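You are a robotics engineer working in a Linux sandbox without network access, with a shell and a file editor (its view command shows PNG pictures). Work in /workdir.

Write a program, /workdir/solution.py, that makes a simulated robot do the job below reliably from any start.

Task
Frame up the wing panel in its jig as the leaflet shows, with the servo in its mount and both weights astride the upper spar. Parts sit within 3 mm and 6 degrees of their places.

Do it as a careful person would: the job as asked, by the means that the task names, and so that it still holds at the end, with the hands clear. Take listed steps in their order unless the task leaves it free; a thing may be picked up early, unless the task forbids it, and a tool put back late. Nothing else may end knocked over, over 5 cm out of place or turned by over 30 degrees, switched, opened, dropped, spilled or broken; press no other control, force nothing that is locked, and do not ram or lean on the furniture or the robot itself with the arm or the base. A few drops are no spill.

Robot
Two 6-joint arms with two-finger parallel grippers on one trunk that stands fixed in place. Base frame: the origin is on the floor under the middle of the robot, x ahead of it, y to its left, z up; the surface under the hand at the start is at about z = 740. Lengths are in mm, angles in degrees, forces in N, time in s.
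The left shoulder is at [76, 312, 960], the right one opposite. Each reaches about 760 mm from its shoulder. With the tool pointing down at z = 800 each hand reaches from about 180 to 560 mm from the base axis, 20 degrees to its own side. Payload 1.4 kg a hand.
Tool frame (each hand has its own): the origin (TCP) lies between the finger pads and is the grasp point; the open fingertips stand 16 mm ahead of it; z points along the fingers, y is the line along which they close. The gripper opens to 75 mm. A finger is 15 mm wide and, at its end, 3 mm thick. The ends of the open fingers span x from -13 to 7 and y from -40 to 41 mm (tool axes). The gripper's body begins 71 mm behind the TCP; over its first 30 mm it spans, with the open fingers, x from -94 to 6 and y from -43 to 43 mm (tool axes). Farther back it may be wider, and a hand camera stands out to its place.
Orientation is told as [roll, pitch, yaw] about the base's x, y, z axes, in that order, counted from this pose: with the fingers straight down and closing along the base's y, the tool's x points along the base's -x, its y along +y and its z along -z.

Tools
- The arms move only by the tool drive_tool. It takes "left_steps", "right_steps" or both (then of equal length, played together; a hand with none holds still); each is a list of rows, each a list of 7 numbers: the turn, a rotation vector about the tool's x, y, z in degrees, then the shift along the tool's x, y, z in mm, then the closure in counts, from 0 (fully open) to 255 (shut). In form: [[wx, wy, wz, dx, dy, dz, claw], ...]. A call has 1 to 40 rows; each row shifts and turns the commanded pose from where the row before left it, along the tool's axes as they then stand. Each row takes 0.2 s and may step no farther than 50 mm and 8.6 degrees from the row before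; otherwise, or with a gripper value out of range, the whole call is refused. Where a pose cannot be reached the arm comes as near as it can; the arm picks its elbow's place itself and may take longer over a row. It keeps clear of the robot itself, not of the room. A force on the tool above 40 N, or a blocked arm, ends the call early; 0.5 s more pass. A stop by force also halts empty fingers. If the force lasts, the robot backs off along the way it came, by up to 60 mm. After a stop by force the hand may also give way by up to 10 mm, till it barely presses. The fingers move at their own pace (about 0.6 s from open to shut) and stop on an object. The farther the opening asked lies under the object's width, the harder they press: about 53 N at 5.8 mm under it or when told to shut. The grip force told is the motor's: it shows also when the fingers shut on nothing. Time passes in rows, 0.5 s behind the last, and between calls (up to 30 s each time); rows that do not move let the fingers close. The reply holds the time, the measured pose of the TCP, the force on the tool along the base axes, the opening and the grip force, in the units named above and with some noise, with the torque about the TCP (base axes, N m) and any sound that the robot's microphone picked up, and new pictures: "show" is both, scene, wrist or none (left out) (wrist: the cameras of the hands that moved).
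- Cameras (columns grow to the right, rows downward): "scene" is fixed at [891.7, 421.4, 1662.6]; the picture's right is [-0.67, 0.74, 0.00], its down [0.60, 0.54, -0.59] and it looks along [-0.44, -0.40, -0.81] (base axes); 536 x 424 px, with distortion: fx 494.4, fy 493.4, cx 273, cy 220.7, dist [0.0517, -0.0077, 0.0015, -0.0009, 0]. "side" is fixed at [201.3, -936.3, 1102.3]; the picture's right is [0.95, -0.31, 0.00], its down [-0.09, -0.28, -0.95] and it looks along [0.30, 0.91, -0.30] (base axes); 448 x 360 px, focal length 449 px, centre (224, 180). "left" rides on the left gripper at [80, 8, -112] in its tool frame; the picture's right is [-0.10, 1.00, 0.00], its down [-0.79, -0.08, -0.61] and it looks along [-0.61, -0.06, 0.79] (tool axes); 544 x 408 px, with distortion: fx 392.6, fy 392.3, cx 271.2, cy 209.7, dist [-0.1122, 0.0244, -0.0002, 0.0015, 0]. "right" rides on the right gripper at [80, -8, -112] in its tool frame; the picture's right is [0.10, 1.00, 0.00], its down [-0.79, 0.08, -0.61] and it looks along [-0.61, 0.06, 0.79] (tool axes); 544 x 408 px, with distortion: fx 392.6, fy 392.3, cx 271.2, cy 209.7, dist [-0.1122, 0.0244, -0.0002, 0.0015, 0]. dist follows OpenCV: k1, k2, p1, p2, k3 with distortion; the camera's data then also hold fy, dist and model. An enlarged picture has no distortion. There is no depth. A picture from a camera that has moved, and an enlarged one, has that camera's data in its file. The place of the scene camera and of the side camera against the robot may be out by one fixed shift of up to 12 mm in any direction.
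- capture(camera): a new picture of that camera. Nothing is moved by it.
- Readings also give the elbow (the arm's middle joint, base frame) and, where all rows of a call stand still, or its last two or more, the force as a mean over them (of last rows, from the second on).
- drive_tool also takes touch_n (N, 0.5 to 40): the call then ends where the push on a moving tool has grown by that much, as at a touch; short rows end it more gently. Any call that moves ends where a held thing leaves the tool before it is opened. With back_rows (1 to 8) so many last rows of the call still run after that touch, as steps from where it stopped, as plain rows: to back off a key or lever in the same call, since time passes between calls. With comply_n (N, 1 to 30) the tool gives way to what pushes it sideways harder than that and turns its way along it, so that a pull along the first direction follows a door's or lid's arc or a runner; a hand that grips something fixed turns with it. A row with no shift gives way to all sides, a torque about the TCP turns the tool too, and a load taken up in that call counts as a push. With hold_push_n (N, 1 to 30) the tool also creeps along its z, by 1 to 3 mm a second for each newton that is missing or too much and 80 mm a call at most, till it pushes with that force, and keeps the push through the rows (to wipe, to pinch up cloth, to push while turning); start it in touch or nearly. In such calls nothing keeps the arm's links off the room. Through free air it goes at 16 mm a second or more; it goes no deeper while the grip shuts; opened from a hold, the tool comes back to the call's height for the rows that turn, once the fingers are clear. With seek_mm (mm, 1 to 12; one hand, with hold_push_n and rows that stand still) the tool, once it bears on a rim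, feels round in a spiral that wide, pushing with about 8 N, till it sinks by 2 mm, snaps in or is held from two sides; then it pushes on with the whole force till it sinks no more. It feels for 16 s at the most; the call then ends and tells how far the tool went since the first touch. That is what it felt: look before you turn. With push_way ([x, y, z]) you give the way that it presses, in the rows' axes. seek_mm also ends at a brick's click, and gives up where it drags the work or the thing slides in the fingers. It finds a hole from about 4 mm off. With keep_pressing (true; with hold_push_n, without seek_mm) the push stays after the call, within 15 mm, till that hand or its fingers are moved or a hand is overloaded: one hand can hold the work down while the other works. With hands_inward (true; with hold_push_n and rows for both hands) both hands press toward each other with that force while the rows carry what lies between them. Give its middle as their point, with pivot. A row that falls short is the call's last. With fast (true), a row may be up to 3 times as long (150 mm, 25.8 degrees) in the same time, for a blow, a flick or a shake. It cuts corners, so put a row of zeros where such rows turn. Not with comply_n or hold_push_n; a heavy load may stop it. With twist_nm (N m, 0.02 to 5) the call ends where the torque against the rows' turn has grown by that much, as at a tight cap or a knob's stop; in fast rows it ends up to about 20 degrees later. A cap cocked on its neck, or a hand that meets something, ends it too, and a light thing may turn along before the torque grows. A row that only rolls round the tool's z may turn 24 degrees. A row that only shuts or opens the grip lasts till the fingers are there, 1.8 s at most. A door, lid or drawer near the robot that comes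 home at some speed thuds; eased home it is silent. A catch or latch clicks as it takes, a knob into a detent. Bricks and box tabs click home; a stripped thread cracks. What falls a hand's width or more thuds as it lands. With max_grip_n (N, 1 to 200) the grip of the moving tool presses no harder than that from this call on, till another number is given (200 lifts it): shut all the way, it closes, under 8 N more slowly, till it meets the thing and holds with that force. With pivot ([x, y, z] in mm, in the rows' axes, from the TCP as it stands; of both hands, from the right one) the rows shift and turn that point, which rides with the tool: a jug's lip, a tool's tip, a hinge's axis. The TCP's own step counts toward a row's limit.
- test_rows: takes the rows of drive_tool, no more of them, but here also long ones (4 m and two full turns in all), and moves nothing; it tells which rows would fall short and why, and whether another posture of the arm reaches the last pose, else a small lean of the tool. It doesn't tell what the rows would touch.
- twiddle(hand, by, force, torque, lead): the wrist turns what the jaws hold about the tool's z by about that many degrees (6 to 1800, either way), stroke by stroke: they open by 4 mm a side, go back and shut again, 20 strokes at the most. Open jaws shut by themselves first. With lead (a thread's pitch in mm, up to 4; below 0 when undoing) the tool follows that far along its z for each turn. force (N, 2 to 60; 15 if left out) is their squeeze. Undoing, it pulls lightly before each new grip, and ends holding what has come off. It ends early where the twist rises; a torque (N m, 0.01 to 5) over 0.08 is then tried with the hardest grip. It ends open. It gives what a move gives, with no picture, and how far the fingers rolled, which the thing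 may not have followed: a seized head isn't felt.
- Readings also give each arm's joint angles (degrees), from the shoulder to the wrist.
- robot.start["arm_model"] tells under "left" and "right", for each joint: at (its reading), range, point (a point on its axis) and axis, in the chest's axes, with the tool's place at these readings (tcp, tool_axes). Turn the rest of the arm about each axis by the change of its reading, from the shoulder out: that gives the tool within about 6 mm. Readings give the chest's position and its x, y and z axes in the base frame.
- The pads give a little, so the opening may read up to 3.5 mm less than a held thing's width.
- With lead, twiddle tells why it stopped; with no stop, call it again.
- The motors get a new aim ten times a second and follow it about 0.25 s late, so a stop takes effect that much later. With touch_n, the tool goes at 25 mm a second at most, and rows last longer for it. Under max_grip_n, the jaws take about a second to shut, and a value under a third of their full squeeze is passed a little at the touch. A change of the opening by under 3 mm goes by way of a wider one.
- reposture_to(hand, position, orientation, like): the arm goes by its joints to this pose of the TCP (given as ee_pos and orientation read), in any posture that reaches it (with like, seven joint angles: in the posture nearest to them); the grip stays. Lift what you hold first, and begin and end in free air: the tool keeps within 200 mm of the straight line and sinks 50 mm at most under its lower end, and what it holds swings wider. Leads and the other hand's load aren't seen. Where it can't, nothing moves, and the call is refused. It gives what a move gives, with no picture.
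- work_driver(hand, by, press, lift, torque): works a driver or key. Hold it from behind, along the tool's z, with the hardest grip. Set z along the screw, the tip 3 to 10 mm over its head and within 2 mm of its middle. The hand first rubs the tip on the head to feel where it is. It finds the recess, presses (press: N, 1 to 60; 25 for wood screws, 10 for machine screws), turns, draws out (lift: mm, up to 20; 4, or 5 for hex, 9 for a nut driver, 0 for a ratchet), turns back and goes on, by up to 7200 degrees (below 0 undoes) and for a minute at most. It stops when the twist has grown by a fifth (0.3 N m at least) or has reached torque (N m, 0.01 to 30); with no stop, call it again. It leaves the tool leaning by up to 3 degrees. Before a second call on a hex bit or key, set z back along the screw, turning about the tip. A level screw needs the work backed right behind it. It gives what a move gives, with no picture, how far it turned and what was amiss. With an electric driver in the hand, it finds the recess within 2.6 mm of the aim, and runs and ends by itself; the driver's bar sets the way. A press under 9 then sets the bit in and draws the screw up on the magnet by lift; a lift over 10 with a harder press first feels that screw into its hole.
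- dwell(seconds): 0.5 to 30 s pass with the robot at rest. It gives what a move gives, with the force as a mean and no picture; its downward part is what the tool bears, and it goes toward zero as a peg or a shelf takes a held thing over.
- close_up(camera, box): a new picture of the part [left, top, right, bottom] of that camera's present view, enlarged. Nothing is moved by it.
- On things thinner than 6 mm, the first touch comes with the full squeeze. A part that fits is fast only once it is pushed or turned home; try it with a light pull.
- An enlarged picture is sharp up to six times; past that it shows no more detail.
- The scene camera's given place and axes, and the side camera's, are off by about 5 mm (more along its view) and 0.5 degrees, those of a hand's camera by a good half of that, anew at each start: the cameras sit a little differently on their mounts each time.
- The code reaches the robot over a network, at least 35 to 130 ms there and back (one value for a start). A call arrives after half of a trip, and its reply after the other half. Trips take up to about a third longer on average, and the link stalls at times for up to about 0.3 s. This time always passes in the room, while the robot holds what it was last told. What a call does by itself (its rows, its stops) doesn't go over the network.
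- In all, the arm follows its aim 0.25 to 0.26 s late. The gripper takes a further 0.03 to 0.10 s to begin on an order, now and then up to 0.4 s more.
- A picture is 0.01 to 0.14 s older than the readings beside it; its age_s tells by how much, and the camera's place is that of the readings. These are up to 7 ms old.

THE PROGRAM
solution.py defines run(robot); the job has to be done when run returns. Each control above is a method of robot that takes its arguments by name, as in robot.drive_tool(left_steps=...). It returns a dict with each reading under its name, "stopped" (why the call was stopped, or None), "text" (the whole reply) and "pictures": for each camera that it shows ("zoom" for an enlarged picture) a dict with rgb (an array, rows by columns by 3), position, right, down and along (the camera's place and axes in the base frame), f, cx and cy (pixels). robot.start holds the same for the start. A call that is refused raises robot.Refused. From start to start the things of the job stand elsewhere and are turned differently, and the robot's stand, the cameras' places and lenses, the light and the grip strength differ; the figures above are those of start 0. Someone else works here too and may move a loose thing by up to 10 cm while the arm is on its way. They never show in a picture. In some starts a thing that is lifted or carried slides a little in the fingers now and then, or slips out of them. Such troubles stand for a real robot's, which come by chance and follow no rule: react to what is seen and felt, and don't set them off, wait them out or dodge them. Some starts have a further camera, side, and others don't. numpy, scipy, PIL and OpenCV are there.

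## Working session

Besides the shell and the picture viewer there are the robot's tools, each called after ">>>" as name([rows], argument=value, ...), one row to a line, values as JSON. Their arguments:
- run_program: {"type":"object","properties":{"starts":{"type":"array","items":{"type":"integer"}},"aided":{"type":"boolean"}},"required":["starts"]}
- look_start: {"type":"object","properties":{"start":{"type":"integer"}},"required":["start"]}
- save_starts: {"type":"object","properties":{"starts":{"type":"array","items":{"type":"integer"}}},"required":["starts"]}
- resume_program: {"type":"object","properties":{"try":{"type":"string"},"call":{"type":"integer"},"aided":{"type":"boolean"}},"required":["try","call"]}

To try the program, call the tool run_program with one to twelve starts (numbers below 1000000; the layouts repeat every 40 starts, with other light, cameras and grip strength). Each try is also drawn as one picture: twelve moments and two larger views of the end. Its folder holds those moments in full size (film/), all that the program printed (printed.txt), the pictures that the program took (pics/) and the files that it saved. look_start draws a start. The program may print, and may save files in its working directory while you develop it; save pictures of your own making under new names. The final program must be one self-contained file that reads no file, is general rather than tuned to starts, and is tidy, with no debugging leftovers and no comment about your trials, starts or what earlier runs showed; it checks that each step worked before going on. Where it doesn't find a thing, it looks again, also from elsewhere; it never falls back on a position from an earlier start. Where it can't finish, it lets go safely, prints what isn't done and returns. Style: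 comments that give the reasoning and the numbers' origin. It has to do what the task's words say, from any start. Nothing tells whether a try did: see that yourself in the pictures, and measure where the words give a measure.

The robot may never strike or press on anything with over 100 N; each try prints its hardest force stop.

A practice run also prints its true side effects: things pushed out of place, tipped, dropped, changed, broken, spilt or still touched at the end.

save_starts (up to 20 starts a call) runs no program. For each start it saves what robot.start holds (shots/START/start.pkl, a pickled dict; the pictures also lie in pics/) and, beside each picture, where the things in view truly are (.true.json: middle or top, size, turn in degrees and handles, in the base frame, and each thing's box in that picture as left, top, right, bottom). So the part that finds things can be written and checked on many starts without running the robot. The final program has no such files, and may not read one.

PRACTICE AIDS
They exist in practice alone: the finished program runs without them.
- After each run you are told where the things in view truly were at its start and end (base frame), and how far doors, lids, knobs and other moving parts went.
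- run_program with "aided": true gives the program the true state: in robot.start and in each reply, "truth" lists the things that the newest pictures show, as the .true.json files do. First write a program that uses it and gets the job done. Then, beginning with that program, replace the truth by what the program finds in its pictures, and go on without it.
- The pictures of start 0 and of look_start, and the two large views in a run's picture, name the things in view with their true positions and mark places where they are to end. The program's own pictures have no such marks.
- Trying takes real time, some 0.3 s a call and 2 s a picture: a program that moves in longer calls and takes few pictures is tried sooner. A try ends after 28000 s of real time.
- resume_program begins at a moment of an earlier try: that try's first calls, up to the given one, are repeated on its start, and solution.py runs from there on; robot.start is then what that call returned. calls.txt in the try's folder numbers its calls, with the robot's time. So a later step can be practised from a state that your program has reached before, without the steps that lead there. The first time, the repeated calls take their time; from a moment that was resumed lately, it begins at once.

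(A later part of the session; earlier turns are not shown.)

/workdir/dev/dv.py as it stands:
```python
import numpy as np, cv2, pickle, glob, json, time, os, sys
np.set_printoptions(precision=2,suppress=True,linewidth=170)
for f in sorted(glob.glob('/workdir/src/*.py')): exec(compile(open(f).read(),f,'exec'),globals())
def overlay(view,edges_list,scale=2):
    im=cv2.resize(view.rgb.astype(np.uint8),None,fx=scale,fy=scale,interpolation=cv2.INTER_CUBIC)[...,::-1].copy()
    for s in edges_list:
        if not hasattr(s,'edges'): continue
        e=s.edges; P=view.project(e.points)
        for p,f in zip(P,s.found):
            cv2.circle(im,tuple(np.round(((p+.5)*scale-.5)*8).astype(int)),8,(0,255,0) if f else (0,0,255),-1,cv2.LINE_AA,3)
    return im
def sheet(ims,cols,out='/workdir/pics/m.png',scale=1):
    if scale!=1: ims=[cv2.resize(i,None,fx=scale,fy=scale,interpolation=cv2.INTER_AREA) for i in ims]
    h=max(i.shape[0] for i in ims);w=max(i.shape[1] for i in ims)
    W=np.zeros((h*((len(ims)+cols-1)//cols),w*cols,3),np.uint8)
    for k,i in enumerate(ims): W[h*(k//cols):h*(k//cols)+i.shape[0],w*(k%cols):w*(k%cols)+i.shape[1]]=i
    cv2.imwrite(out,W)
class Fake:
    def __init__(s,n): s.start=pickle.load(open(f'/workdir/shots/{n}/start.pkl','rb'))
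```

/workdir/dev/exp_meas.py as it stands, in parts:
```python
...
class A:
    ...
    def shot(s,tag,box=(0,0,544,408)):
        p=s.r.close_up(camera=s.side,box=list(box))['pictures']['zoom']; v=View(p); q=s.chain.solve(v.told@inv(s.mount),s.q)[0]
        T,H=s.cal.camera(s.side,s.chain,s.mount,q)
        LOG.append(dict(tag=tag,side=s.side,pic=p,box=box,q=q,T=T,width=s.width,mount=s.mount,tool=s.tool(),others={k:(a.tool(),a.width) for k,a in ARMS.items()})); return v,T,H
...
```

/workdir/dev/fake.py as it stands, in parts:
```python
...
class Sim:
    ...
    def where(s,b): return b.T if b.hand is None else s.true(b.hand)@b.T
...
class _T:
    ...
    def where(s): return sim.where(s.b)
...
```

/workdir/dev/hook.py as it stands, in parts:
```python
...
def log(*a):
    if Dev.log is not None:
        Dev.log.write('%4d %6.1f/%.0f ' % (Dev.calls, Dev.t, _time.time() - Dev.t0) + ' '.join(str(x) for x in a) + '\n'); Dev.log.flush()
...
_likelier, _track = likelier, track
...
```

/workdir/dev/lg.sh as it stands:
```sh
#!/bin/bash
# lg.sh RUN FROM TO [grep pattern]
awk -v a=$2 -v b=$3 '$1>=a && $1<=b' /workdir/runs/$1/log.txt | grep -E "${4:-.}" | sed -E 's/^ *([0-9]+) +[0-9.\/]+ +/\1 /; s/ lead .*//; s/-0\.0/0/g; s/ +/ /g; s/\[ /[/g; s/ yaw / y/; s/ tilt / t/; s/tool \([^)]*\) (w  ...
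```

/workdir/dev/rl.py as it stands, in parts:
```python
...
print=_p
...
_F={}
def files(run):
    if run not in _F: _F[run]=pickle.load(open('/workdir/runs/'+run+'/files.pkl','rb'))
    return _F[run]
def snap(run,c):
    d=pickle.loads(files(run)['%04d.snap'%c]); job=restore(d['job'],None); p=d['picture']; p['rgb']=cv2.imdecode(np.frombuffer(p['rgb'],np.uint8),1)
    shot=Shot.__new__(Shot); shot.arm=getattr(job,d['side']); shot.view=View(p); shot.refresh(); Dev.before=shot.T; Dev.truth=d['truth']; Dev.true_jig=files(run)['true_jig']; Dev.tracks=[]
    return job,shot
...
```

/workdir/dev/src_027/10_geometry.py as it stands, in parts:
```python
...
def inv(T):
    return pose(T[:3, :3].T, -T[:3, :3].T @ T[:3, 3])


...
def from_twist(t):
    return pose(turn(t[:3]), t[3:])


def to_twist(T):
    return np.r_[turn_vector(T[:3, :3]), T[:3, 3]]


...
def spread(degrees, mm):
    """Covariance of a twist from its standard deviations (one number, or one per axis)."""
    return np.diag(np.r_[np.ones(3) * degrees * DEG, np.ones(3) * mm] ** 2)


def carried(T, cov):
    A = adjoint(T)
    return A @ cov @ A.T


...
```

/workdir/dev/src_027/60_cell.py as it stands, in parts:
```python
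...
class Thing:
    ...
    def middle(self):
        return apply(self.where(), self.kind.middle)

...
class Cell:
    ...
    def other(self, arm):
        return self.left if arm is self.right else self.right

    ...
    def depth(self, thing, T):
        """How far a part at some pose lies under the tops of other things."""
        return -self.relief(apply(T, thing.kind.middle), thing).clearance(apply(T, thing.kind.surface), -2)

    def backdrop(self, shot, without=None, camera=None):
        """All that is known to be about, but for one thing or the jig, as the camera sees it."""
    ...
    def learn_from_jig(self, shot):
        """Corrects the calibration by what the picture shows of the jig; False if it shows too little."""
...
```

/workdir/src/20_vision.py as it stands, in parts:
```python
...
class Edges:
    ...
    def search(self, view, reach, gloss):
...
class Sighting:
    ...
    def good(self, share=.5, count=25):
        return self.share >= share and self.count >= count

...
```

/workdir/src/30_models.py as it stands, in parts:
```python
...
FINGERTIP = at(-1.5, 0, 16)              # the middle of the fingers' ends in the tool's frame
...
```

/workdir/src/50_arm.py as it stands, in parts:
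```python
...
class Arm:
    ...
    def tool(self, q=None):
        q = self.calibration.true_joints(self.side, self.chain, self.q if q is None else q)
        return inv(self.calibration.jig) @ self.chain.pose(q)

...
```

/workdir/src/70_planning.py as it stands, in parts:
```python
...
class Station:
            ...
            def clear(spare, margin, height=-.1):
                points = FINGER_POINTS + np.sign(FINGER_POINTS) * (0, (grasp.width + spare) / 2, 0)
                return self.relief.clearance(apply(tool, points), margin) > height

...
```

```bash
cd /workdir; dev/lg.sh 027_start82 436 515 "PLAN|play|load|NUDGE|PUT|home|put|locate|LET" | cut -c1-150
```

```text
437 play r 41 tool (-175.6 90.8 23.1|0.4 -10.1 142.5) w 48.1 F [-0.3 0.4 0.2] 
438 locate r mount T 0.87 90 [76|79] (-180.2 96.2 -12.9|0.3 0.9 52.8) TRUE [-179. 94. -9.] y142.0 t0 off [1.1 -2.2 -1.6]
439 play r 7 tool (-176.8 94.8 8.6|0.9 -10.6 142.4) w 48.1 F [1.1 0.1 1.3] 
440 locate r mount T 0.78 90 [65|65] (-178.0 96.0 -10.7|3.3 -0.8 52.2) TRUE [-179. 94. -9.] y142.0 t0 off [-1.2 -1.7 -3.8]
441 play r 7 tool (-172.8 93.5 10.4|-1.2 -13.3 142.7) w 48.1 F [-0.5 0.6 0.6] 
442 locate r mount T 0.77 80 [56|57] (-179.2 96.0 -12.4|0.4 -0.1 52.2) TRUE [-179. 94. -9.] y142.0 t0 off [0.2 -1.9 -2.1]
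443 play r 6 tool (-175.6 93.5 8.7|-0.1 -10.7 142.4) w 48.1 F [0. -0.8 0.4] 
444 locate r mount T 0.81 95 [73|69] (-177.8 95.6 -10.7|3.4 -0.5 52.1) TRUE [-179. 94. -9.] y142.0 t0 off [-1.5 -1.3 -3.8]
445 play r 7 tool (-173.3 92.4 10.6|-0.6 -13.5 142.4) w 48.1 F [-0.5 0. -0.6] 
446 locate r mount T 0.82 91 [71|66] (-177.5 94.7 -11.4|3.4 -0.4 51.9) TRUE [-179. 94. -9.] y142.0 t0 off [-1.8 -0.4 -3. ]
447 play r 3 tool (-171.6 94.2 11.5|-0.8 -13.5 142.5) w 31.4 F [1.9 2.8 -1.6] 
447 PUT
448 play r 31 w 31.3 F [0.4 -0.3 1. ] held (5.1 -19.6 36.9|-0.2 0.3 0.1)
449 load own T 0.86 69 (5.5 -19.8 37.4|-0.5 1.3 0.9) slid [-1.2 -0.5 0.5] TRUE [6. -17. 42.] y90.0 t3 off [0.4 2.8 -0.9]
450 load side T 0.83 15 [12|12] (5.5 -16.2 37.1|-3.2 1.3 0.9) slid [2.7 -3.9 1. ] TRUE [6. -17. 42.] y90.0 t3 off [0.4 -1.1 -0.6]
451 play r 8 w 31.3 F [-1.8 0.2 1. ] held (6.0 -16.4 24.1|5.9 -5.7 -0.4)
452 load own T 0.89 70 (7.4 -17.6 24.6|5.5 -6.5 -0.9) slid [-0.3 -0.1 0.3] TRUE [7. -19. 30.] y90.0 t8 off [0.3 -0.9 -0.1]
453 play r 7 w 31.3 F [-4.2 -0.9 0.7] held (7.1 -17.4 24.7|6.1 -5.8 -0.4)
454 play r 27 w 31.3 F [-1.8 -0.8 4.9] held (4.1 -21.5 16.9|-0.7 0.1 -0.5)
455 load own T 0.80 60 (5.3 -23.7 17.7|-0.9 -0.2 -0.6) slid [-0.1 -0.2 0.2] TRUE [5. -24. 23.] y89.0 t1 off [-0.3 -0.4 -0.2]
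456 load side T 0.65 32 [15|19] (5.3 -23.1 17.4|-2.7 -0.2 -0.6) slid [1.7 -0.8 0.4] TRUE [5. -24. 23.] y89.0 t1 off [-0.3 -1.2 0.1]
456 is_home -> False
456 NUDGE
457 play r 25 w 31.3 F [3.7 1.3 4.7] held (4.9 -16.7 15.6|1.0 0.2 -0.3)
458 load own T 0.75 62 (4.6 -16.6 15.1|0.8 1.6 1.1) slid [-1.8 -1. 0.5] TRUE [5. -18. 21.] y90.0 t7 off [0.2 -1.3 0.4]
459 load side T 0.77 36 [25|21] (4.6 -14.7 15.8|2.9 1.5 1.2) slid [-2.2 -1.7 -0.1] TRUE [5. -18. 21.] y90.0 t7 off [0.2 -3.1 -0.2]
459 is_home -> False
460 play r 3 w 31.3 F [-0.2 -0.1 -0.6] held (4.4 -14.0 23.2|3.0 1.7 1.2)
461 play r 8 w 31.3 F [-4.4 0.1 1. ] held (6.0 -17.4 24.5|5.7 -5.5 -0.5)
462 load own T 0.78 63 (7.4 -18.1 24.4|5.4 -6.4 -1.5) slid [-0.6 -0.2 0.3] TRUE [7. -22. 30.] y90.0 t12 off [0.2 -3.4 0.1]
463 play r 7 w 31.3 F [-2.2 0.9 -0.1] held (7.2 -16.5 24.5|5.9 -5.9 -0.4)
464 play r 27 w 31.3 F [-2.5 -1.3 5.1] held (2.7 -22.3 17.5|-0.9 0.4 -0.6)
465 load own T 0.79 67 (3.9 -25.3 18.3|-1.1 1.1 -0.3) slid [-1.6 -0.6 0.5] TRUE [4. -28. 24.] y89.0 t3 off [0. -2.8 0.2]
466 load side T 0.67 38 [19|24] (3.9 -24.8 18.7|-1.0 1.1 -0.3) slid [-0.1 -0.6 -0.3] TRUE [4. -28. 24.] y89.0 t3 off [0. -3.3 -0.2]
466 is_home -> False
466 NUDGE
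467 play r 25 w 31.3 F [-1.5 -0.4 5.6] held (4.1 -20.6 17.8|-0.6 0.3 -0.3)
468 load own T 0.89 73 (4.6 -21.0 18.6|-0.8 0.5 0.0) slid [-1.9 -0.9 0.6] TRUE [5. -25. 24.] y89.0 t2 off [0.3 -4.1 -0.1]
469 load side T 0.79 41 [30|33] (4.7 -19.3 18.7|-2.6 0.6 0) slid [1.7 -1.9 0.1] TRUE [5. -25. 24.] y89.0 t2 off [0.3 -5.9 -0.2]
469 is_home -> False
470 play r 2 w 31.3 F [-2.4 -1.1 -0.6] held (2.8 -18.3 23.8|-2.6 0.9 0.4)
471 play r 7 w 31.3 F [0.3 -1.2 0.2] held (8.2 -16.6 25.6|5.7 -5.8 -0.2)
472 load own T 0.60 46 (9.8 -18.1 25.3|5.4 -7.0 -0.9) slid [-0.6 -0.5 0.4] TRUE [9. -24. 30.] y90.0 t12 off [-0.2 -5.4 -0.7]
473 play r 7 w 31.3 F [3.2 0.3 -0.1] held (8.1 -16.0 25.5|5.8 -5.8 -0.1)
474 play r 27 w 31.3 F [-2.5 -1.1 5.6] held (3.0 -21.1 18.1|-0.4 0.3 -0.5)
475 load own T 0.50 34 (4.2 -23.1 19.0|-0.7 0.2 -0.9) slid [-0.6 -0.3 0.6] TRUE [4. -29. 24.] y89.0 t4 off [-0.2 -6. -0.5]
476 load side T 0.71 40 [24|21] (4.2 -24.1 19.4|0.0 0.2 -0.9) slid [-0.7 1. -0.5] TRUE [4. -29. 24.] y89.0 t4 off [-0.2 -4.9 -0.9]
476 is_home -> False
476 NUDGE
477 play r 26 w 31.3 F [-1.4 -0.3 4.7] held (5.7 -14.1 17.1|0.8 -0.3 0.1)
478 load own T 0.52 38 (6.2 -12.3 16.8|0.8 0.0 0.6) slid [-0.9 -0.5 0.3] TRUE [6. -17. 22.] y90.0 t7 off [-0.2 -4.6 -0.3]
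479 load side T 0.67 29 [15|14] (6.2 -12.0 17.0|2.8 0 0.6) slid [-2.1 -0.1 0.1] TRUE [6. -17. 22.] y90.0 t7 off [-0.2 -4.8 -0.4]
479 is_home -> False
480 play r 3 w 31.3 F [-0.3 0. -1.2] held (5.9 -11.5 25.5|3.1 0 0.7)
481 play r 7 w 31.3 F [-0.1 0.1 0.4] held (7.9 -16.5 25.4|5.7 -5.9 -0.3)
482 load own T 0.75 63 (8.9 -17.4 25.5|5.3 -6.0 -0.8) slid [-0.7 -0.1 0.3] TRUE [8. -22. 30.] y90.0 t11 off [-0.3 -4.1 -1. ]
483 play r 27 w 31.3 F [0.7 -0.4 6.9] held (3.5 -21.6 18.4|-0.5 0.2 -0.7)
484 load own T 0.83 67 (4.1 -23.8 19.1|-0.8 1.3 -0.4) slid [-1.9 -0.5 0.5] TRUE [4. -28. 24.] y89.0 t3 off [-0.2 -4.3 -0.6]
485 load side T 0.65 37 [17|9] (4.1 -24.9 18.9|-1.0 1.3 -0.4) slid [0.3 1.1 -0.1] TRUE [5. -28. 24.] y89.0 t3 off [0.8 -3.2 -0.4]
485 is_home -> False
485 NUDGE
486 play r 25 w 31.3 F [-4.8 -1.1 6.7] held (4.0 -19.5 18.2|-0.7 0.2 -0.1)
487 load own T 0.84 69 (5.1 -20.7 18.3|-0.9 0.1 0.4) slid [-2. -0.9 0.4] TRUE [5. -24. 24.] y90.0 t1 off [-0.1 -3.4 0.2]
488 load side T 0.80 41 [31|28] (5.1 -20.8 18.4|-3.0 0.1 0.3) slid [2.1 -0.2 -0.2] TRUE [5. -24. 24.] y90.0 t1 off [-0.1 -3.5 0.1]
488 is_home -> False
488 put -> False
488 PUT
489 play r 29 w 31.3 F [-0.4 -0.6 1.1] held (-178.0 96.3 38.0|4.0 -0.5 51.9)
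490 load own T 0.83 64 (-177.1 96.9 37.6|3.9 -1.6 50.9) slid [-0.6 -0.1 0.3] TRUE [-173. 92. 41.] y141.0 t8 off [3.9 -4.5 -2.1]
491 load side T 0.95 106 [100|99] (-173.8 94.2 36.5|7.6 -1.6 50.9) slid [-3.7 4.9 0.1] TRUE [-173. 92. 41.] y141.0 t8 off [0.4 -1.6 -1. ]
492 play r 20 w 31.3 F [-0.2 -0.2 0.3] held (-177.7 95.3 0.2|3.7 -0.4 51.5)
493 load own T 0.91 73 (-176.8 95.0 -0.4|3.5 0.9 52.0) slid [-1.8 -0.2 0.3] TRUE [-177. 93. 4.] y142.0 t4 off [-0.5 -1.9 -1.1]
494 play r 14 w 31.3 F [1. 1.5 0.9] held (-177.3 94.5 -11.5|3.4 -0.3 51.6)
494 LET_GO
495 play r 3 tool (-171.3 90.7 12.5|-2.0 -13.3 141.4) w 37.1 F [0.6 0.3 0.3] 
495 put -> T
496 play r 8 tool (-169.7 92.7 43.0|-2.3 -13.5 141.6) w 37.1 F [-0.2 0.5 -0.3] 
497 locate l mount T 0.99 172 [170|171] (-176.6 93.2 -14.0|0.0 -0.1 52.6) TRUE [-176. 94. -9.] y143.0 t0 off [0.6 0.8 -0.5]
498 play r 40 tool (-195.9 79.2 89.8|0.2 -10.0 35.0) w 0.0 F [0.4 0.7 -0.3] 
499 locate r mount T 0.97 140 [136|124] (-175.8 93.3 -13.9|0.1 -0.2 52.7) TRUE [-176. 94. -9.] y143.0 t0 off [-0.2 0.8 -0.6]
499 PLAN mount right tip [-0. -0.1 6. ] from (-178.1 94.9 7.9|0.2 -4.9 -37.3) to (5.0 -21.8 31.8|0.0 -5.0 90.0) cost 4.9 final T open 48 37
500 play r 31 tool (-178.7 95.5 25.0|0.5 -4.9 -37.5) w 48.5 F [-0.4 -0.1 -0.2] 
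501 locate r mount T 0.80 85 [64|68] (-176.5 93.8 -13.7|-0.9 -0.7 52.4) TRUE [-176. 94. -9.] y143.0 t0 off [0.6 0.2 -0.8]
502 play r 8 tool (-179.3 96.3 8.5|1.0 -5.5 -37.6) w 48.5 F [0.1 0.6 0.3] 
503 locate r mount T 0.84 107 [86|86] (-176.0 93.4 -14.0|-0.2 -0.5 52.6) TRUE [-176. 94. -9.] y143.0 t0 off [0.1 0.6 -0.5]
504 play r 3 tool (-178.8 94.9 8.1|0.9 -5.6 -37.7) w 31.4 F [-2.5 -2.7 0.7] 
504 PUT
506 play r 60 w 31.4 F [0. -0.2 0.9] held (6.4 -17.4 38.1|-0.1 0.3 179.9)
507 load own T 0.82 78 (6.8 -17.2 38.3|0.1 0.4 -179.1) slid [0. -0.9 0.5] TRUE [7. -17. 45.] y-90.0 t1 off [0.3 0.2 1.2]
508 load side False 0.93 14 [13|13] (6.8 -17.2 38.3|0.1 0.4 -179.1) slid [0. 0. 0.] TRUE [7. -17. 45.] y-90.0 t1 off [0.3 0.2 1.2]
509 play r 7 w 31.4 F [2.8 0.4 0.3] held (7.0 -16.7 26.3|-5.7 5.9 179.7)
510 load own T 0.91 88 (7.6 -17.3 26.0|-5.3 5.5 179.9) slid [-0.3 -1. 0.5] TRUE [7. -18. 32.] y-90.0 t8 off [-0.1 -0.2 0.6]
511 play r 27 w 31.4 F [-3.2 -0.6 1.3] held (2.6 -19.4 9.3|0.1 -0.5 -180.0)
512 load own T 0.98 84 (3.8 -20.7 9.6|0.1 -0.9 -179.6) slid [-0.9 -1.5 0.6] TRUE [4. -21. 16.] y-91.0 t1 off [0.1 -0.3 0.9]
513 load side T 0.81 44 [34|36] (3.8 -21.4 10.3|1.2 -1.0 -179.6) slid [1.1 0.5 -0.8] TRUE [4. -21. 16.] y-91.0 t1 off [0.1 0.3 0.2]
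513 is_home -> T
513 LET_GO
514 play r 3 tool (4.4 -23.7 33.5|0.1 -5.5 88.7) w 37.7 F [-0.3 -0.6 0.3] 
514 put -> T
515 play r 8 tool (6.1 -23.5 64.2|-0.2 -5.4 88.7) w 37.7 F [-0.7 0.6 -0.3] 
```

```bash
cd /workdir; dev/lg.sh 027_start82 569 607 "PLAN|play|load|NUDGE|PUT|home|put|locate|LET" | cut -c1-150; dev/lg.sh 027_start91 446 500 "PLAN|locate|ident|PRINT" | cut -c1-170; dev/lg.sh 027_start97 478 495 "PLAN|locate|ident|PRINT" | cut -c1-170
```

```text
569 locate l servo T 0.82 62 [48|35] (5.3 -18.3 5.6|-0.1 -0.8 1.1) TRUE [5. -19. 15.] y-90.0 t0 off [-0.1 -0.7 -4. ]
569 PLAN weight left tip [-0. -1.5 12.4] from (-79.8 286.0 11.6|-0.2 -29.8 -13.6) to (-25.0 102.8 43.5|0.0 -30.0 -90.0) cost 1.4 final T open 52 52
570 play r 28 tool (-150.8 -399.0 170.6|-0.2 -39.6 43.3) w 75.0 F [0. 2. -0.5] 
572 play l 22 tool (-79.2 285.5 38.6|-0.4 -29.8 -13.5) w 52.9 F [-0.6 0.6 -0.2] 
573 locate l weight T 0.97 89 [86|86] (-71.8 284.0 -13.9|-0.8 0.1 76.4) 
574 play l 12 tool (-80.4 286.6 12.0|0.1 -30.5 -13.7) w 52.9 F [-0.5 0.2 1.1] 
575 locate l weight T 0.96 93 [89|85] (-71.9 284.0 -13.8|-0.8 0.3 76.3) 
576 play l 3 tool (-80.1 286.5 11.9|-0.1 -30.7 -13.9) w 35.8 F [-2.6 1.9 2. ] 
576 PUT
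577 play l 38 w 36.0 F [0.4 -0.8 -0.8] held (-23.9 93.4 43.2|-0.2 -0.3 -0.2)
578 load own T 0.88 61 (-19.7 96.1 43.1|-0.1 -1.5 0.7) slid [-1.1 -0. -0.7] 
579 load side T 0.93 69 [64|64] (-19.7 97.4 43.1|2.4 -1.5 0.7) slid [2.5 0.7 -0.3] 
580 play l 8 w 36.0 F [0.4 0.6 -1.8] held (-25.0 93.2 32.2|-0.4 -0.1 -0.2)
581 load own T 0.91 62 (-23.9 92.1 31.9|-0.4 0.7 -1.1) slid [0. 0.2 -0.8] 
582 play l 7 w 36.0 F [-1.1 -0.3 -1.7] held (-25.7 95.0 30.0|0.1 0.1 -0.1)
583 play l 14 w 36.0 F [-0.4 1.2 5.1] held (-25.4 91.2 26.8|-0.7 0 0)
584 load own T 0.91 64 (-21.4 91.9 27.5|-0.9 0.1 0.8) slid [-0. -0.5 -0.7] 
585 load side T 0.92 65 [59|63] (-21.4 92.1 27.9|-1.1 0.1 0.8) slid [-0.2 -0. -0.6] 
585 is_home -> False
585 NUDGE
586 play l 26 w 36.0 F [-1.7 2.6 2.1] held (-28.9 97.9 18.2|0.4 0.8 0)
587 load own T 0.91 39 (-25.6 98.4 17.7|0.4 0.1 0.4) slid [-0.6 -0.5 -0.6] 
588 load side T 0.98 47 [46|46] (-25.6 99.0 17.9|0.6 0.1 0.4) slid [0.1 0.4 -0.6] 
588 is_home -> False
589 play l 13 w 36.0 F [-0.5 0.1 -1. ] held (-25.7 92.7 31.6|-0.4 -0.1 -0.4)
590 load own T 0.86 60 (-23.2 93.2 31.0|-0.4 0.3 -1.7) slid [0.5 0.4 -0.9] 
591 play l 7 w 36.0 F [0. 0.2 -1.7] held (-24.6 93.7 30.8|0.1 -0.2 0.0)
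592 play l 7 w 36.0 F [-0.2 -1. -1.7] held (-23.2 93.5 34.4|-0.6 -0.3 -0.1)
593 play l 5 w 36.0 F [-0.6 0.6 -1.8] held (-25.1 94.1 31.7|0.0 0 0.1)
594 play l 15 w 36.0 F [-3.9 3. 4. ] held (-25.3 92.3 26.7|-0.9 0.2 -0.2)
595 load own T 0.91 62 (-21.8 92.3 28.1|-1.0 -0.4 -0.2) slid [0.4 0.7 -1. ] 
596 load side T 0.89 64 [56|58] (-21.8 91.0 28.3|-0.7 -0.4 -0.2) slid [0.4 -1.2 0.7] 
596 is_home -> False
596 NUDGE
597 play l 26 w 36.0 F [-2.2 2.1 3.6] held (-29.0 97.5 18.6|0.1 1.0 -0.2)
598 load own T 0.90 38 (-25.2 97.9 17.9|0.0 1.4 1.5) slid [0. -0.8 -0.6] 
599 load side T 0.91 43 [39|37] (-25.3 99.6 17.9|0.7 1.4 1.5) slid [0.7 1.3 -0.8] 
599 is_home -> False
600 play l 13 w 36.0 F [-0.1 -0.4 -1.9] held (-25.9 94.5 29.7|-0.2 0.2 -0.1)
601 load own T 0.91 63 (-24.4 95.0 28.3|-0.1 0.5 -1.1) slid [0.8 -0.2 -0.8] 
602 play l 13 w 36.0 F [-0.2 0.4 2.5] held (-27.4 94.6 18.0|0 0.5 0.1)
603 load own T 0.93 42 (-23.6 94.6 18.0|-0.1 -0.3 1.2) slid [-0.2 -0.7 -0.5] 
604 load side T 0.95 41 [39|39] (-23.6 95.3 17.8|0.2 -0.3 1.2) slid [0.4 0.6 -0.2] 
604 is_home -> T
604 LET_GO
605 play l 3 tool (-25.5 102.8 42.1|0.3 -33.2 -89.6) w 52.0 F [-1.6 0. -0.4] 
605 put -> T
606 play l 8 tool (-25.9 103.2 69.4|-0.1 -33.2 -89.5) w 52.0 F [-0.8 0.2 -1.5] 
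607 locate r weight T 0.93 79 [73|74] (-24.2 94.1 18.0|0.6 0 0.6) 
607 PLAN weight left tip [-0. -1.5 12.4] from (-193.9 277.6 11.6|-0.1 -29.9 -63.0) to (-150.0 -7.2 11.5|0.0 -30.0 -90.0) cost 1.6 final False open 52 
446 locate r servo T 0.88 77 [66|64] (4.9 -19.3 5.4|0.4 -0.1 0.7) TRUE [5. -19. 16.] y-90.0 t0 off [0.2 0.4 -2.8]
446 PLAN weight right tip [0. 2.6 16.5] from (-232.9 144.1 -2.4|-0.2 -30.1 154.5) to (-150.0 -20.8 9.5|0 -30.0 90.0) cost 2.3 final False open 52 52
449 locate r weight T 0.96 86 [82|82] (-226.9 137.0 -12.9|-89.6 -0.6 64.0) 
451 locate r weight T 0.95 86 [81|81] (-225.1 136.4 -13.4|-89.4 -0.4 63.7) 
462 locate l weight T 0.95 109 [103|78] (-150.6 -28.6 -0.9|-90.0 0.2 0.1) 
462 PLAN weight left tip [0. 1.9 12.7] from (-150.6 -2.7 6.3|-0.3 -50.0 -89.7) to (-147.8 -12.8 16.7|0.0 23.0 45.0) cost 3.6 final False open 52 52
466 locate l weight T 0.99 85 [84|86] (-150.2 -23.5 -0.7|-90.7 0.2 0.3) 
468 locate l weight T 1.00 69 [69|70] (-150.1 -22.8 -0.2|-89.8 0.5 1.0) 
481 locate r weight T 0.97 126 [122|122] (-150.1 -14.6 -13.9|-0.1 0.2 134.6) 
481 PLAN weight right tip [-0. -0.5 12. ] from (-152.8 -17.2 13.6|-0.2 -10.1 44.6) to (-25.0 91.3 45.5|0.0 -10.0 90.0) cost 1.0 final T open 52 52
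486 locate r weight False 0.00 0 [-0|-0] (-150.1 -14.6 -13.9|-0.1 0.2 134.6) 
486 PRINT the weight is not where it was
489 locate r weight False 0.00 0 [-0|-0] (-150.1 -14.6 -13.9|-0.1 0.2 134.6) 
495 identify weight margin T 1 5 1.00 163 (-165.2 52.2 -13.9|0 0.2 134.3) 
495 PLAN weight right tip [-0. -1. 12.2] from (-169.4 48.2 12.8|-0.2 -20.0 44.4) to (-25.0 89.1 44.7|0.0 -20.0 90.0) cost 1.0 final T open 52 52
497 locate r weight T 1.00 78 [78|77] (-165.9 51.6 -13.8|-1.1 0.0 134.3) 
499 locate r weight T 1.00 90 [90|90] (-165.7 51.4 -13.9|-0.7 0.0 134.1) 
478 locate r servo T 0.84 73 [59|32] (5.9 -18.4 5.4|0.8 0 0.8) TRUE [6. -19. 15.] y90.0 t0 off [0.1 -0.4 -3.8]
478 PLAN weight right tip [-0. -1.5 12.4] from (-134.1 162.8 11.6|0.2 -29.9 86.9) to (-25.0 87.2 43.5|0.0 -30.0 90.0) cost 1.6 final T open 52 52
481 locate r weight False 0.00 0 [-0|-0] (-133.8 170.6 -13.9|0.1 -0.2 177.0) 
481 PRINT the weight is not where it was
484 locate r weight False 0.00 0 [-0|-72] (-133.8 170.6 -13.9|0.1 -0.2 177.0) 
488 identify weight margin T 1 10 0.95 157 (-142.3 87.8 -13.9|0.1 -0.2 170.8) 
488 PLAN weight right tip [-0. -1.5 12.4] from (-143.5 80.1 11.6|0.2 -29.9 80.7) to (-25.0 87.2 43.5|0.0 -30.0 90.0) cost 1.5 final T open 52 52
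490 locate r weight T 0.97 72 [70|71] (-141.8 86.6 -13.9|-0.5 0.1 171.3) 
492 locate r weight T 0.96 78 [75|74] (-141.4 85.8 -13.8|-0.5 0.5 171.2) 
```

```bash
cd /workdir; dev/lg.sh 027_start82 577 604 "look|play" | cut -c1-150; dev/lg.sh 027_start82 437 447 "look"; python3 - <<'E'
exec(open('/workdir/dev/rl.py').read())
F=files('027_start82'); R={c:(n,k,r) for c,n,k,r in F['replies']}
for c in 577,580,582,583,586,589,591: print(c,R[c][2]['left_joint angles'])
E
cat /tmp/tplan.txt | cut -c1-900
```

```text
577 play l 38 w 36.0 F [0.4 -0.8 -0.8] held (-23.9 93.4 43.2|-0.2 -0.3 -0.2)
578 look l 0.76 180 [2.5 3. 0. ]
579 look r 0.90 171 [-0. -0.1 -0.2]
580 play l 8 w 36.0 F [0.4 0.6 -1.8] held (-25.0 93.2 32.2|-0.4 -0.1 -0.2)
581 look l 0.94 245 [0.5 0.1 0.4]
582 play l 7 w 36.0 F [-1.1 -0.3 -1.7] held (-25.7 95.0 30.0|0.1 0.1 -0.1)
583 play l 14 w 36.0 F [-0.4 1.2 5.1] held (-25.4 91.2 26.8|-0.7 0 0)
584 look l 0.85 231 [2. 1.1 1.1]
585 look r 0.87 227 [-0.1 -0. 0. ]
586 play l 26 w 36.0 F [-1.7 2.6 2.1] held (-28.9 97.9 18.2|0.4 0.8 0)
587 look l 0.90 384 [0.8 0.8 -0.4]
588 look r 0.83 247 [-0. -0. -0.]
589 play l 13 w 36.0 F [-0.5 0.1 -1. ] held (-25.7 92.7 31.6|-0.4 -0.1 -0.4)
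590 look l 0.88 264 [0.1 0.8 -0.3]
591 play l 7 w 36.0 F [0. 0.2 -1.7] held (-24.6 93.7 30.8|0.1 -0.2 0.0)
592 play l 7 w 36.0 F [-0.2 -1. -1.7] held (-23.2 93.5 34.4|-0.6 -0.3 -0.1)
593 play l 5 w 36.0 F [-0.6 0.6 -1.8] held (-25.1 94.1 31.7|0.0 0 0.1)
594 play l 15 w 36.0 F [-3.9 3. 4. ] held (-25.3 92.3 26.7|-0.9 0.2 -0.2)
595 look l 0.90 234 [1.1 0.6 1.6]
596 look r 0.86 227 [-0.1 -0. -0.1]
597 play l 26 w 36.0 F [-2.2 2.1 3.6] held (-29.0 97.5 18.6|0.1 1.0 -0.2)
598 look l 0.90 392 [1.4 0.8 -0.5]
599 look r 0.85 239 [-0. 0. -0.1]
600 play l 13 w 36.0 F [-0.1 -0.4 -1.9] held (-25.9 94.5 29.7|-0.2 0.2 -0.1)
601 look l 0.86 296 [-0.1 0.8 -0.8]
602 play l 13 w 36.0 F [-0.2 0.4 2.5] held (-27.4 94.6 18.0|0 0.5 0.1)
603 look l 0.93 356 [1.3 0.2 0.3]
604 look r 0.83 235 [-0. -0. -0.]
438 look r jig False 1.00 12 [0. 0. 0.]
440 look r jig False 1.00 24 [0. 0. 0.]
442 look r jig False 1.00 33 [0. 0. 0.]
444 look r jig False 1.00 25 [0. 0. 0.]
446 look r jig False 1.00 35 [0. 0. 0.]
577 [40.2, 48.6, 0.0, 69.1, 39.1, 67.7, -45.1]
580 [39.5, 49.1, 0.0, 71.5, 35.6, 64.4, -45.6]
582 [39.7, 48.4, 0.0, 73.3, 34.0, 65.5, -44.8]
583 [39.8, 48.7, 0.0, 73.8, 32.4, 65.2, -44.3]
586 [39.9, 49.2, 0.0, 74.6, 32.8, 65.7, -45.3]
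589 [39.9, 48.9, 0.0, 72.3, 34.7, 64.9, -45.8]
591 [40.1, 48.3, 0.0, 73.4, 33.2, 66.3, -44.1]
```

```bash
cd /workdir; cat > /tmp/a.py <<'E'
import pickle,glob,re,numpy as np,collections
res=collections.defaultdict(list)
for d in sorted(glob.glob('/workdir/runs/027*')):
    F=pickle.load(open(d+'/files.pkl','rb')); R={c:(n,k,r) for c,n,k,r in F['replies']}
    last=''; step=0
    for l in open(d+'/log.txt'):
        m=re.match(r' *(\d+) +\S+ +STEP (\d+)',l)
        if m: step=int(m.group(2))
        m=re.match(r' *(\d+) +\S+ +play (.) (\d+) .*F \[(.*?)\] (held)?',l)
        if not m: continue
        c=int(m.group(1)); s={'l':'left','r':'right'}[m.group(2)]
        if c+1 not in R or R[c+1][0]!='close_up': continue
        a,b=R[c][2],R[c+1][2]
        if s+'_ee_pos' in b: dd=np.linalg.norm(np.array(a[s+'_ee_pos'])-b[s+'_ee_pos'])
        else:
            sn=F.get('%04d.snap'%(c+1))
            if not sn: continue
            J=pickle.loads(pickle.loads(sn)['job']); q=[x for x in J['arms'] if x['side']==s][0]['q']
            dd=abs(q-np.array(a[s+'_joint angles'])[[0,1,3,4,5,6]]).max()
        fz=float(m.group(4).split()[-1])
        res[('weight' if step>=17 else 'light') if m.group(5) else 'empty', fz>2.5].append(dd)
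for k,v in sorted(res.items()): print(k,len(v),np.percentile(v,[50,75,90,99]).round(2))
print([k for k in b if k!='text'])
E
python3 /tmp/a.py; cat /tmp/tplan.txt | cut -c1-900; cat /tmp/mc1.txt
```

```text
('empty', False) 2656 [0.15 0.26 0.46 1.59]
('empty', True) 13 [0.18 1.37 1.37 1.38]
('light', False) 646 [0.16 0.23 0.31 0.59]
('light', True) 158 [0.14 0.22 0.29 0.37]
('weight', False) 68 [0.22 0.46 0.77 0.92]
('weight', True) 6 [0.7  0.84 0.88 0.89]
['stopped', '2.12 times; it has an f, cx and cy of its own', 'truth']
ok  (np.int64(417), np.int64(-160)) mount base x 210 at(-205,271,-16.4,9,-26,-22) tilt 27 L(-3,0,7.5)p43 y45 c6.9>-149,286T L(0,0,5.5)p0 y180 c2.5>-150,-15 R(-0,-0,6.0)p-10 y90 c3.9 3s
BAD (np.int64(417), np.int64(-160)) servo base x 208 at(-203,-134,-15.7,15,-18,-40) tilt 24 FAIL 1s
ok  (np.int64(417), np.int64(-10)) servo base x 210 at(-202,28,-14.9,-7,-19,20) tilt 20 R(3,0,15.2)p40 y-90 c6.8>-150,-105 R(-0,-2,11.3)p15 y90 c1.2>-150,-15 R(0,0,18.5)p0 y90 c2.5 4s
fails 1 of 120
```

```bash
cd /workdir; cat > dev/tfuse.py <<'E'
import sys, glob, re
exec(open('/workdir/dev/rl.py').read())
cv2.setNumThreads(1)
across=np.array([1,0,1,0,1,0])
def fit(job,shot,thing,covs):
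    T,tips=thing.where(),thing.holder.tool()@FINGERTIP; backdrop=job.backdrop(shot,thing)
    s,*wider=[_track(backdrop,thing.kind.solid,inv(shot.T)@T,carried(inv(T)@tips,cov)) for cov in covs]
    for o in wider:
        if _likelier(s,o) is o and job.depth(thing,shot.T@o.T)<2.5: s=o
    if not s.good(.5,15): return np.zeros(6),None
    return to_twist(inv(tips)@shot.T@s.T@inv(T)@tips), carried(inv(tips)@T,s.cov)
def slip(T,t): return FINGERTIP@from_twist(t)@inv(FINGERTIP)@T
out=[]
for d in sorted(glob.glob('/workdir/runs/'+sys.argv[1]+'*')):
    run=d.split('/')[-1]; L=open(d+'/log.txt').read().split('\n'); own=None
    for l in L:
        m=re.match(r' *(\d+) +\S+ +load (own|side) ',l)
        if not m: continue
        c=int(m.group(1))
        if m.group(2)=='own': own=c; continue
        if own!=c-1 or 'TRUE' not in l: continue
        j1,s1=snap(run,own); th=s1.arm.load
        if not any(th.kind.name.startswith(k) for k in sys.argv[2].split(',')): continue
        j1.learn_from_jig(s1); j2,s2=snap(run,c); j2.learn_from_jig(s2); th2=j2.other(s2.arm).load
        true=np.array(re.search(r'TRUE \[(.*?)\]',l).group(1).split(),float); T0=th.T.copy(); row=[]
        t,cov=fit(j1,s1,th,[spread([th.kind.SKEW,2,th.kind.SKEW],[1.5,.5,1.5])])
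        narrow,wide=[spread([.1,degrees,.1],[mm,.15,mm]) for degrees,mm in ((1.5,1.2),(8,5))]
        for variant in 'old','fuse','fuse2':
            if variant=='old' or cov is None: th2.T=slip(T0,t*across); covs=[narrow,wide]
            else:
                if variant=='fuse2': t,cov=fit(j1,s1,th,[spread([th.kind.SKEW,3,th.kind.SKEW],[2.5,.5,2.5])]); cov=narrow if cov is None else cov
                th2.T=slip(T0,t); k=np.outer(1-across,1-across); covs=[cov*k+spread([.1,.7,.1],[.4,.15,.4]), 9*cov*k+spread([.1,5,.1],[1,.15,1])]
            mid=true-th2.middle()
            t2,_=fit(j2,s2,th2,covs); th2.T=slip(th2.T,t2*(1-across)); row+=[*(true-th2.middle())]
        out.append(row); print(run[-2:],c,th.kind.name,np.array(row).round(1),flush=True)
    _F.clear()
a=np.array(out); a-=np.median(a,0); print('rms',np.sqrt((a**2).mean(0)),'p90',np.percentile(abs(a),90,axis=0))
E
python3 dev/tfuse.py 027 mount 2>&1 | tail -50
```

```text
80 419 mount [ -2.4 -18.7   1.8  -2.4 -18.7   1.8  -2.4 -18.7   1.8]
80 423 mount [ -2.6 -18.6   2.2  -2.6 -18.6   2.2  -2.6 -18.6   2.2]
80 451 mount [-0.2  1.4  0.7 -0.3  0.2  0.4 -0.4  0.   0.4]
80 469 mount [ 0.4  0.5 -0.6  0.4  0.5 -0.6  0.4  0.4 -0.6]
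80 475 mount [0.4 0.6 0.6 0.4 0.3 0.5 0.4 0.3 0.5]
81 490 mount [-1.2 -0.3 -0.1 -1.2  0.1 -0.4 -1.2  0.1 -0.4]
81 496 mount [-0.6  0.   0.2 -0.6  0.3  0.3 -0.6  0.3  0.3]
82 450 mount [ 0.4 -1.1 -0.6  0.4  1.2 -2.1  0.4 -0.6 -0.5]
82 456 mount [-0.3 -1.2  0.1 -0.3  0.9  0.  -0.3  0.9  0.1]
82 459 mount [ 0.2 -3.  -0.3  0.3  0.7 -0.2  0.   1.  -0.2]
82 466 mount [ 0.  -3.3 -0.2  0.1  0.9 -0.3  0.1  0.9 -0.2]
82 469 mount [ 0.3 -5.9 -0.2  0.4 -0.   0.2  0.  -5.1  0.1]
82 476 mount [-0.2 -4.9 -0.9 -0.1 -3.6 -0.5  0.1  0.4 -0.6]
82 479 mount [-0.2 -4.8 -0.4 -0.2 -2.9  0.4 -0.3  0.6  0.2]
82 485 mount [ 0.8 -3.2 -0.4  0.9  1.1 -0.4  0.8  0.8 -0.4]
82 488 mount [-0.1 -3.5  0.1 -0.1 -2.   0.7 -0.2 -1.9  0.7]
82 491 mount [ 0.4 -1.6 -1.   0.5 -1.7 -1.   0.4 -1.7 -1. ]
82 508 mount [0.3 0.2 1.2 0.3 0.3 0.3 0.3 0.3 0.3]
82 513 mount [0.1 0.3 0.2 0.1 0.  0.1 0.  0.  0.1]
91 396 mount [0.  0.6 0.4 0.1 0.4 0.4 0.1 0.4 0.4]
91 415 mount [ 0.5  0.1 -3.1  0.5  0.1 -0.2  0.5 -0.1 -0. ]
91 420 mount [ 0.2 -0.2  0.3  0.2 -0.3  0.4  0.2 -0.2  0.3]
93 397 mount [ 0.7  0.3  0.2  0.7 -0.1  0.3  0.7 -0.1  0.3]
93 425 mount [-0.1  0.6  0.  -0.1  0.5  0.  -0.1  0.5  0. ]
93 430 mount [-0.1  0.7  0.4 -0.1  0.8  0.4 -0.1  0.8  0.4]
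94 414 mount [ 0.5 -1.2 -0.   0.5  0.6  0.4  0.5  0.6  0.5]
94 421 mount [ 0.6 -0.4  0.4  0.6 -0.   0.5  0.6 -0.   0.5]
95 467 mount [-0.9  0.7  0.2 -0.9  1.2  0.4 -0.9  1.1  0.4]
95 472 mount [-1.1  1.4  0.8 -1.1  1.1  0.7 -1.1  1.2  0.7]
97 448 mount [ 0.3  0.1  0.8  0.4  1.4 -1.3  0.4  1.7 -1.6]
97 453 mount [ 1.  -0.6 -0.1  1.   0.   0.   0.8 -0.1  0.1]
98 375 mount [-0.4  0.3  0.6 -0.4  0.3  0.1 -0.4  0.4  0.1]
98 380 mount [ 0.3  0.5  0.5  0.3 -0.2  0.3  0.2  0.   0.4]
rms [0.81 4.98 0.88 0.83 4.79 0.78 0.81 4.81 0.68] p90 [1.11 4.69 1.1  1.19 2.95 1.47 1.16 2.16 1.13]
```

```bash
cd /workdir; (python3 dev/tfuse.py 027 servo 2>&1 | tail -32) ; cat /tmp/tplan.txt | cut -c1-1000
```

```text
80 486 servo [  2.   -3.1 -36.1   2.   -3.  -36.1   2.   -3.1 -36. ]
80 491 servo [ 0.6  0.8 -3.6  0.6  0.6 -3.9  0.6 -0.7 -3. ]
81 513 servo [ -0.8   2.9 -37.6  -0.8   2.6 -37.6  -0.9   2.6 -37.6]
81 518 servo [-0.   0.7 -3.6 -0.  -0.2 -3.6  0.  -0.2 -3.7]
82 526 servo [150.7  67.  -23.9 150.7  66.5 -24.1 150.7  66.5 -24.1]
82 542 servo [147.1  18.3 -32.5 147.1  17.7 -32.7 147.1  17.8 -32.6]
82 560 servo [  0.3   1.7 -34.2   0.3   1.1 -37.5   0.3   1.6 -38.3]
82 566 servo [-0.5  2.6 -4.2 -0.5  0.7 -4.  -0.5 -0.5 -3.3]
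91 435 servo [  2.   -3.3 -35.    2.   -4.5 -36.3   2.1  -5.5 -37.1]
91 441 servo [ 0.3  0.1 -3.3  0.3 -0.  -3.2  0.2 -0.1 -3.2]
93 442 servo [ -2.4  -1.2 -35.4  -2.4  -1.3 -35.5  -2.4  -1.3 -35.5]
93 448 servo [ 0.7  1.7 -5.8  0.7  1.6 -5.6  0.6  1.6 -5.5]
94 433 servo [  1.7  -0.8 -33.4   1.7  -0.9 -33.4   1.7  -0.9 -33.4]
94 438 servo [ 0.2  1.5 -3.   0.2  1.3 -3.1 -0.1  1.3 -3. ]
95 485 servo [146.5  12.8 -34.5 146.5  15.3 -35.4 146.5  15.7 -35.6]
95 506 servo [  0.1  -0.2 -34.9   0.1  -0.4 -34.9  -0.   -0.2 -34.8]
95 512 servo [-0.4  1.1 -3.7 -0.4  1.4 -2.7 -0.4  1.8 -2.2]
97 466 servo [ -1.2   1.7 -37.3  -1.2   1.3 -36.7  -1.2   1.4 -36.9]
97 472 servo [-0.4  0.5 -4.9 -0.4  0.5 -5.2 -0.4  0.5 -5.2]
rms [58.74 15.95 18.71 58.75 16.05 18.95 58.79 16.15 19.11] p90 [146.33  12.83  28.98 146.33  15.12  29.53 146.43  15.61  29.62]
(417, -60) 21 s lower spa:R(0,19,3.0)p0 y90 c1.7 | brown 1:L(-28,0,20.0)p-15 y0 c7.5 | brown 2:L(-28,0,14.0)p-15 y0 c0.8 | orange 6:L(-28,0,14.0)p-30 y0 c1.4 | orange 5:L(-28,0,14.0)p-15 y0 c1.0 | balsa 9:L(-28,0,14.0)p-15 y0 c0.8>0,76 R(-28,0,20.0)p-15 y0 c7.7 | balsa 8:L(-28,0,17.0)p-45 y0 c2.8 | balsa 7:L(-28,0,14.0)p-30 y0 c1.8 | balsa 4:L(-28,0,14.0)p-15 y0 c0.9 | balsa 3:L(-28,0,14.0)p-15 y0 c0.8 | leading e:R(0,-19,-2.8)p15 y-90 c2.7>-14,0 R(0,-19,2.9)p-15 y90 c5.4 | trailing :R(0,-57,-4.5)p0 y-90 c3.7 | front car:R(0,-19,-2.8)p-15 y90 c0.8 | rear carb:R(0,-19,-2.8)p-15 y90 c0.9 | upper spa:R(0,-19,-2.8)p-15 y90 c0.8 | servo mou:R(0,0,6.1)p-30 y90 c11.4 | servo:FAIL | weight by:L(0,1,12.0)p10 y-90 c2.7 | weight by:L(-0,-2,12.7)p-40 y-90 c2.3
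(517, -10) 61 s lower spa:R(0,19,4.7)p-15 y90 c2.8 | brown 1:L(-28,0,20.0)p-15 y0 c7.8 | brown 2:L(-28,0,14.0)p-15 y0 c1.1 | orange 6:L(-28,0,14.0)p-30 y0 c1.6 | orange 5:L(-28,0,14.0)p-30 y0 c1.4 | balsa 9:L(-28,0,17.0)p-45 y0 c2.3>0,-76 R(-28,0,20.0)p-15 y0 c7.8 | balsa 8:L(-28,0,17.0)p-45 y0 c2.6 | balsa 7:L(-28,0,17.0)p-45 y0 c2.3 | balsa 4:L(-28,0,14.0)p-30 y0 c1.3 | balsa 3:L(-28,0,14.0)p-15 y0 c1.2 | leading e:R(0,-19,-4.5)p0 y-90 c2.6>-14,-38 R(0,-19,2.9)p-15 y90 c6.1 | trailing :R(0,19,-4.5)p0 y-90 c1.6>-25,-114 R(0,-19,0.1)p-45 y90 c7.1 | front car:R(0,19,-2.8)p-15 y90 c1.0 | rear carb:R(0,57,3.3)p-30 y90 c4.0 | upper spa:R(0,19,-2.8)p-15 y90 c1.3 | servo mou:R(0,0,6.1)p-20 y90 c6.8 | servo:L(0,0,16.0)p0 y-135 c4.7>-141,-6 R(2,0,13.3)p40 y135 c6.3>-150,-105 R(0,0,18.6)p15 y-90 c6.0 | weight by:L(-0,-1,12.0)p-10 y-90 c1.1 | weight by:L(-0,-2,12.9)p-45 y-90 c4.1
(467, -160) 23 s lower spa:R(0,19,3.0)p0 y90 c1.7 | brown 1:L(-28,0,20.0)p-15 y0 c7.9 | brown 2:L(-28,0,14.0)p-30 y0 c1.3 | orange 6:R(-28,0,14.0)p-30 y0 c1.6 | orange 5:L(-28,0,17.0)p-45 y0 c2.8 | balsa 9:R(-28,0,23.0)p-30 y0 c9.1 | balsa 8:L(-28,0,14.0)p-30 y0 c1.5>0,76 R(-28,0,14.0)p-15 y0 c0.8 | balsa 7:L(-28,0,14.0)p-30 y0 c1.5>0,76 R(-28,0,14.0)p-15 y0 c0.8 | balsa 4:L(-28,0,17.0)p-45 y0 c2.4 | balsa 3:L(-28,0,14.0)p-30 y0 c1.5 | leading e:R(0,-57,2.9)p-15 y-90 c6.9 | trailing :R(0,19,-4.5)p0 y-90 c2.8 | front car:R(0,19,-2.8)p-15 y90 c0.7 | rear carb:R(0,19,-2.8)p-15 y90 c0.9 | upper spa:R(0,19,-2.8)p-15 y90 c0.8 | servo mou:R(0,0,6.1)p-20 y90 c4.5 | servo:R(3,0,16.3)p10 y90 c20.6>-150,-92 R(1,0,14.2)p-43 y90 c5.7>-150,-19T R(0,0,18.5)p0 y90 c2.5 | weight by:L(-0,-1,12.2)p-20 y-90 c2.2 | weight by:L(-0,-2,12.4)p-30 y-90 c1.4>-150,-15 R(0,0,12.0)p0 y90 c0.7
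```

```bash
cd /workdir; (python3 dev/tfuse.py 027_start9[1347] brown,orange,balsa > /tmp/f1.txt 2>&1; tail -1 /tmp/f1.txt; python3 dev/tfuse.py 027_start9[13457] spruce,carbon,leading,trailing > /tmp/f2.txt 2>&1; tail -1 /tmp/f2.txt); awk '{gsub(/[][]/," "); if (($(NF-8)-$(NF-2))^2+($(NF-7)-$(NF-1))^2+($(NF-6)-$NF)^2>1) print}' /tmp/f1.txt /tmp/f2.txt | head -40
```

```text
rms [0.33 0.39 0.33 0.33 0.39 0.32 0.33 0.42 0.32] p90 [0.56 0.65 0.52 0.58 0.65 0.54 0.54 0.73 0.54]
rms [0.42 1.03 0.37 0.42 1.02 0.45 0.43 1.22 0.48] p90 [0.71 1.45 0.57 0.71 1.62 0.69 0.71 1.96 0.62]
91 321 carbon spar   0.2 -0.  -0.7  0.2  0.1 -1.2  0.1  0.2 -1.7 
91 335 carbon spar  0.6 0.8 0.1 0.6 0.9 0.1 0.4 1.9 0.2 
93 299 carbon spar  -0.2 -0.1  0.3 -0.2  0.1  0.4 -0.3  1.3  0.5 
93 304 carbon spar   0.1 -0.7  0.3  0.1  0.9 -0.1  0.   1.  -0.3 
94 276 leading edge  -0.1 -2.2  0.8 -0.1  1.1  0.5 -0.1  1.7  0.7 
94 342 carbon spar   0.4  0.5  0.1  0.4 -0.9 -0.3  0.4 -1.9 -0.1 
94 365 carbon spar   0.3  1.   0.5  0.3 -1.   0.4  0.3 -1.6  0.5 
95 418 carbon spar  -1.   3.8  1.  -1.   3.7  0.9 -1.2  4.8  1.1 
95 583 carbon spar  -0.2  0.6 -0.  -0.2  1.  -0.8 -0.3 -1.2  0.7 
97 356 carbon spar   0.  -0.5  0.1  0.  -0.1 -0.8  0.  -0.  -1.4 
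```

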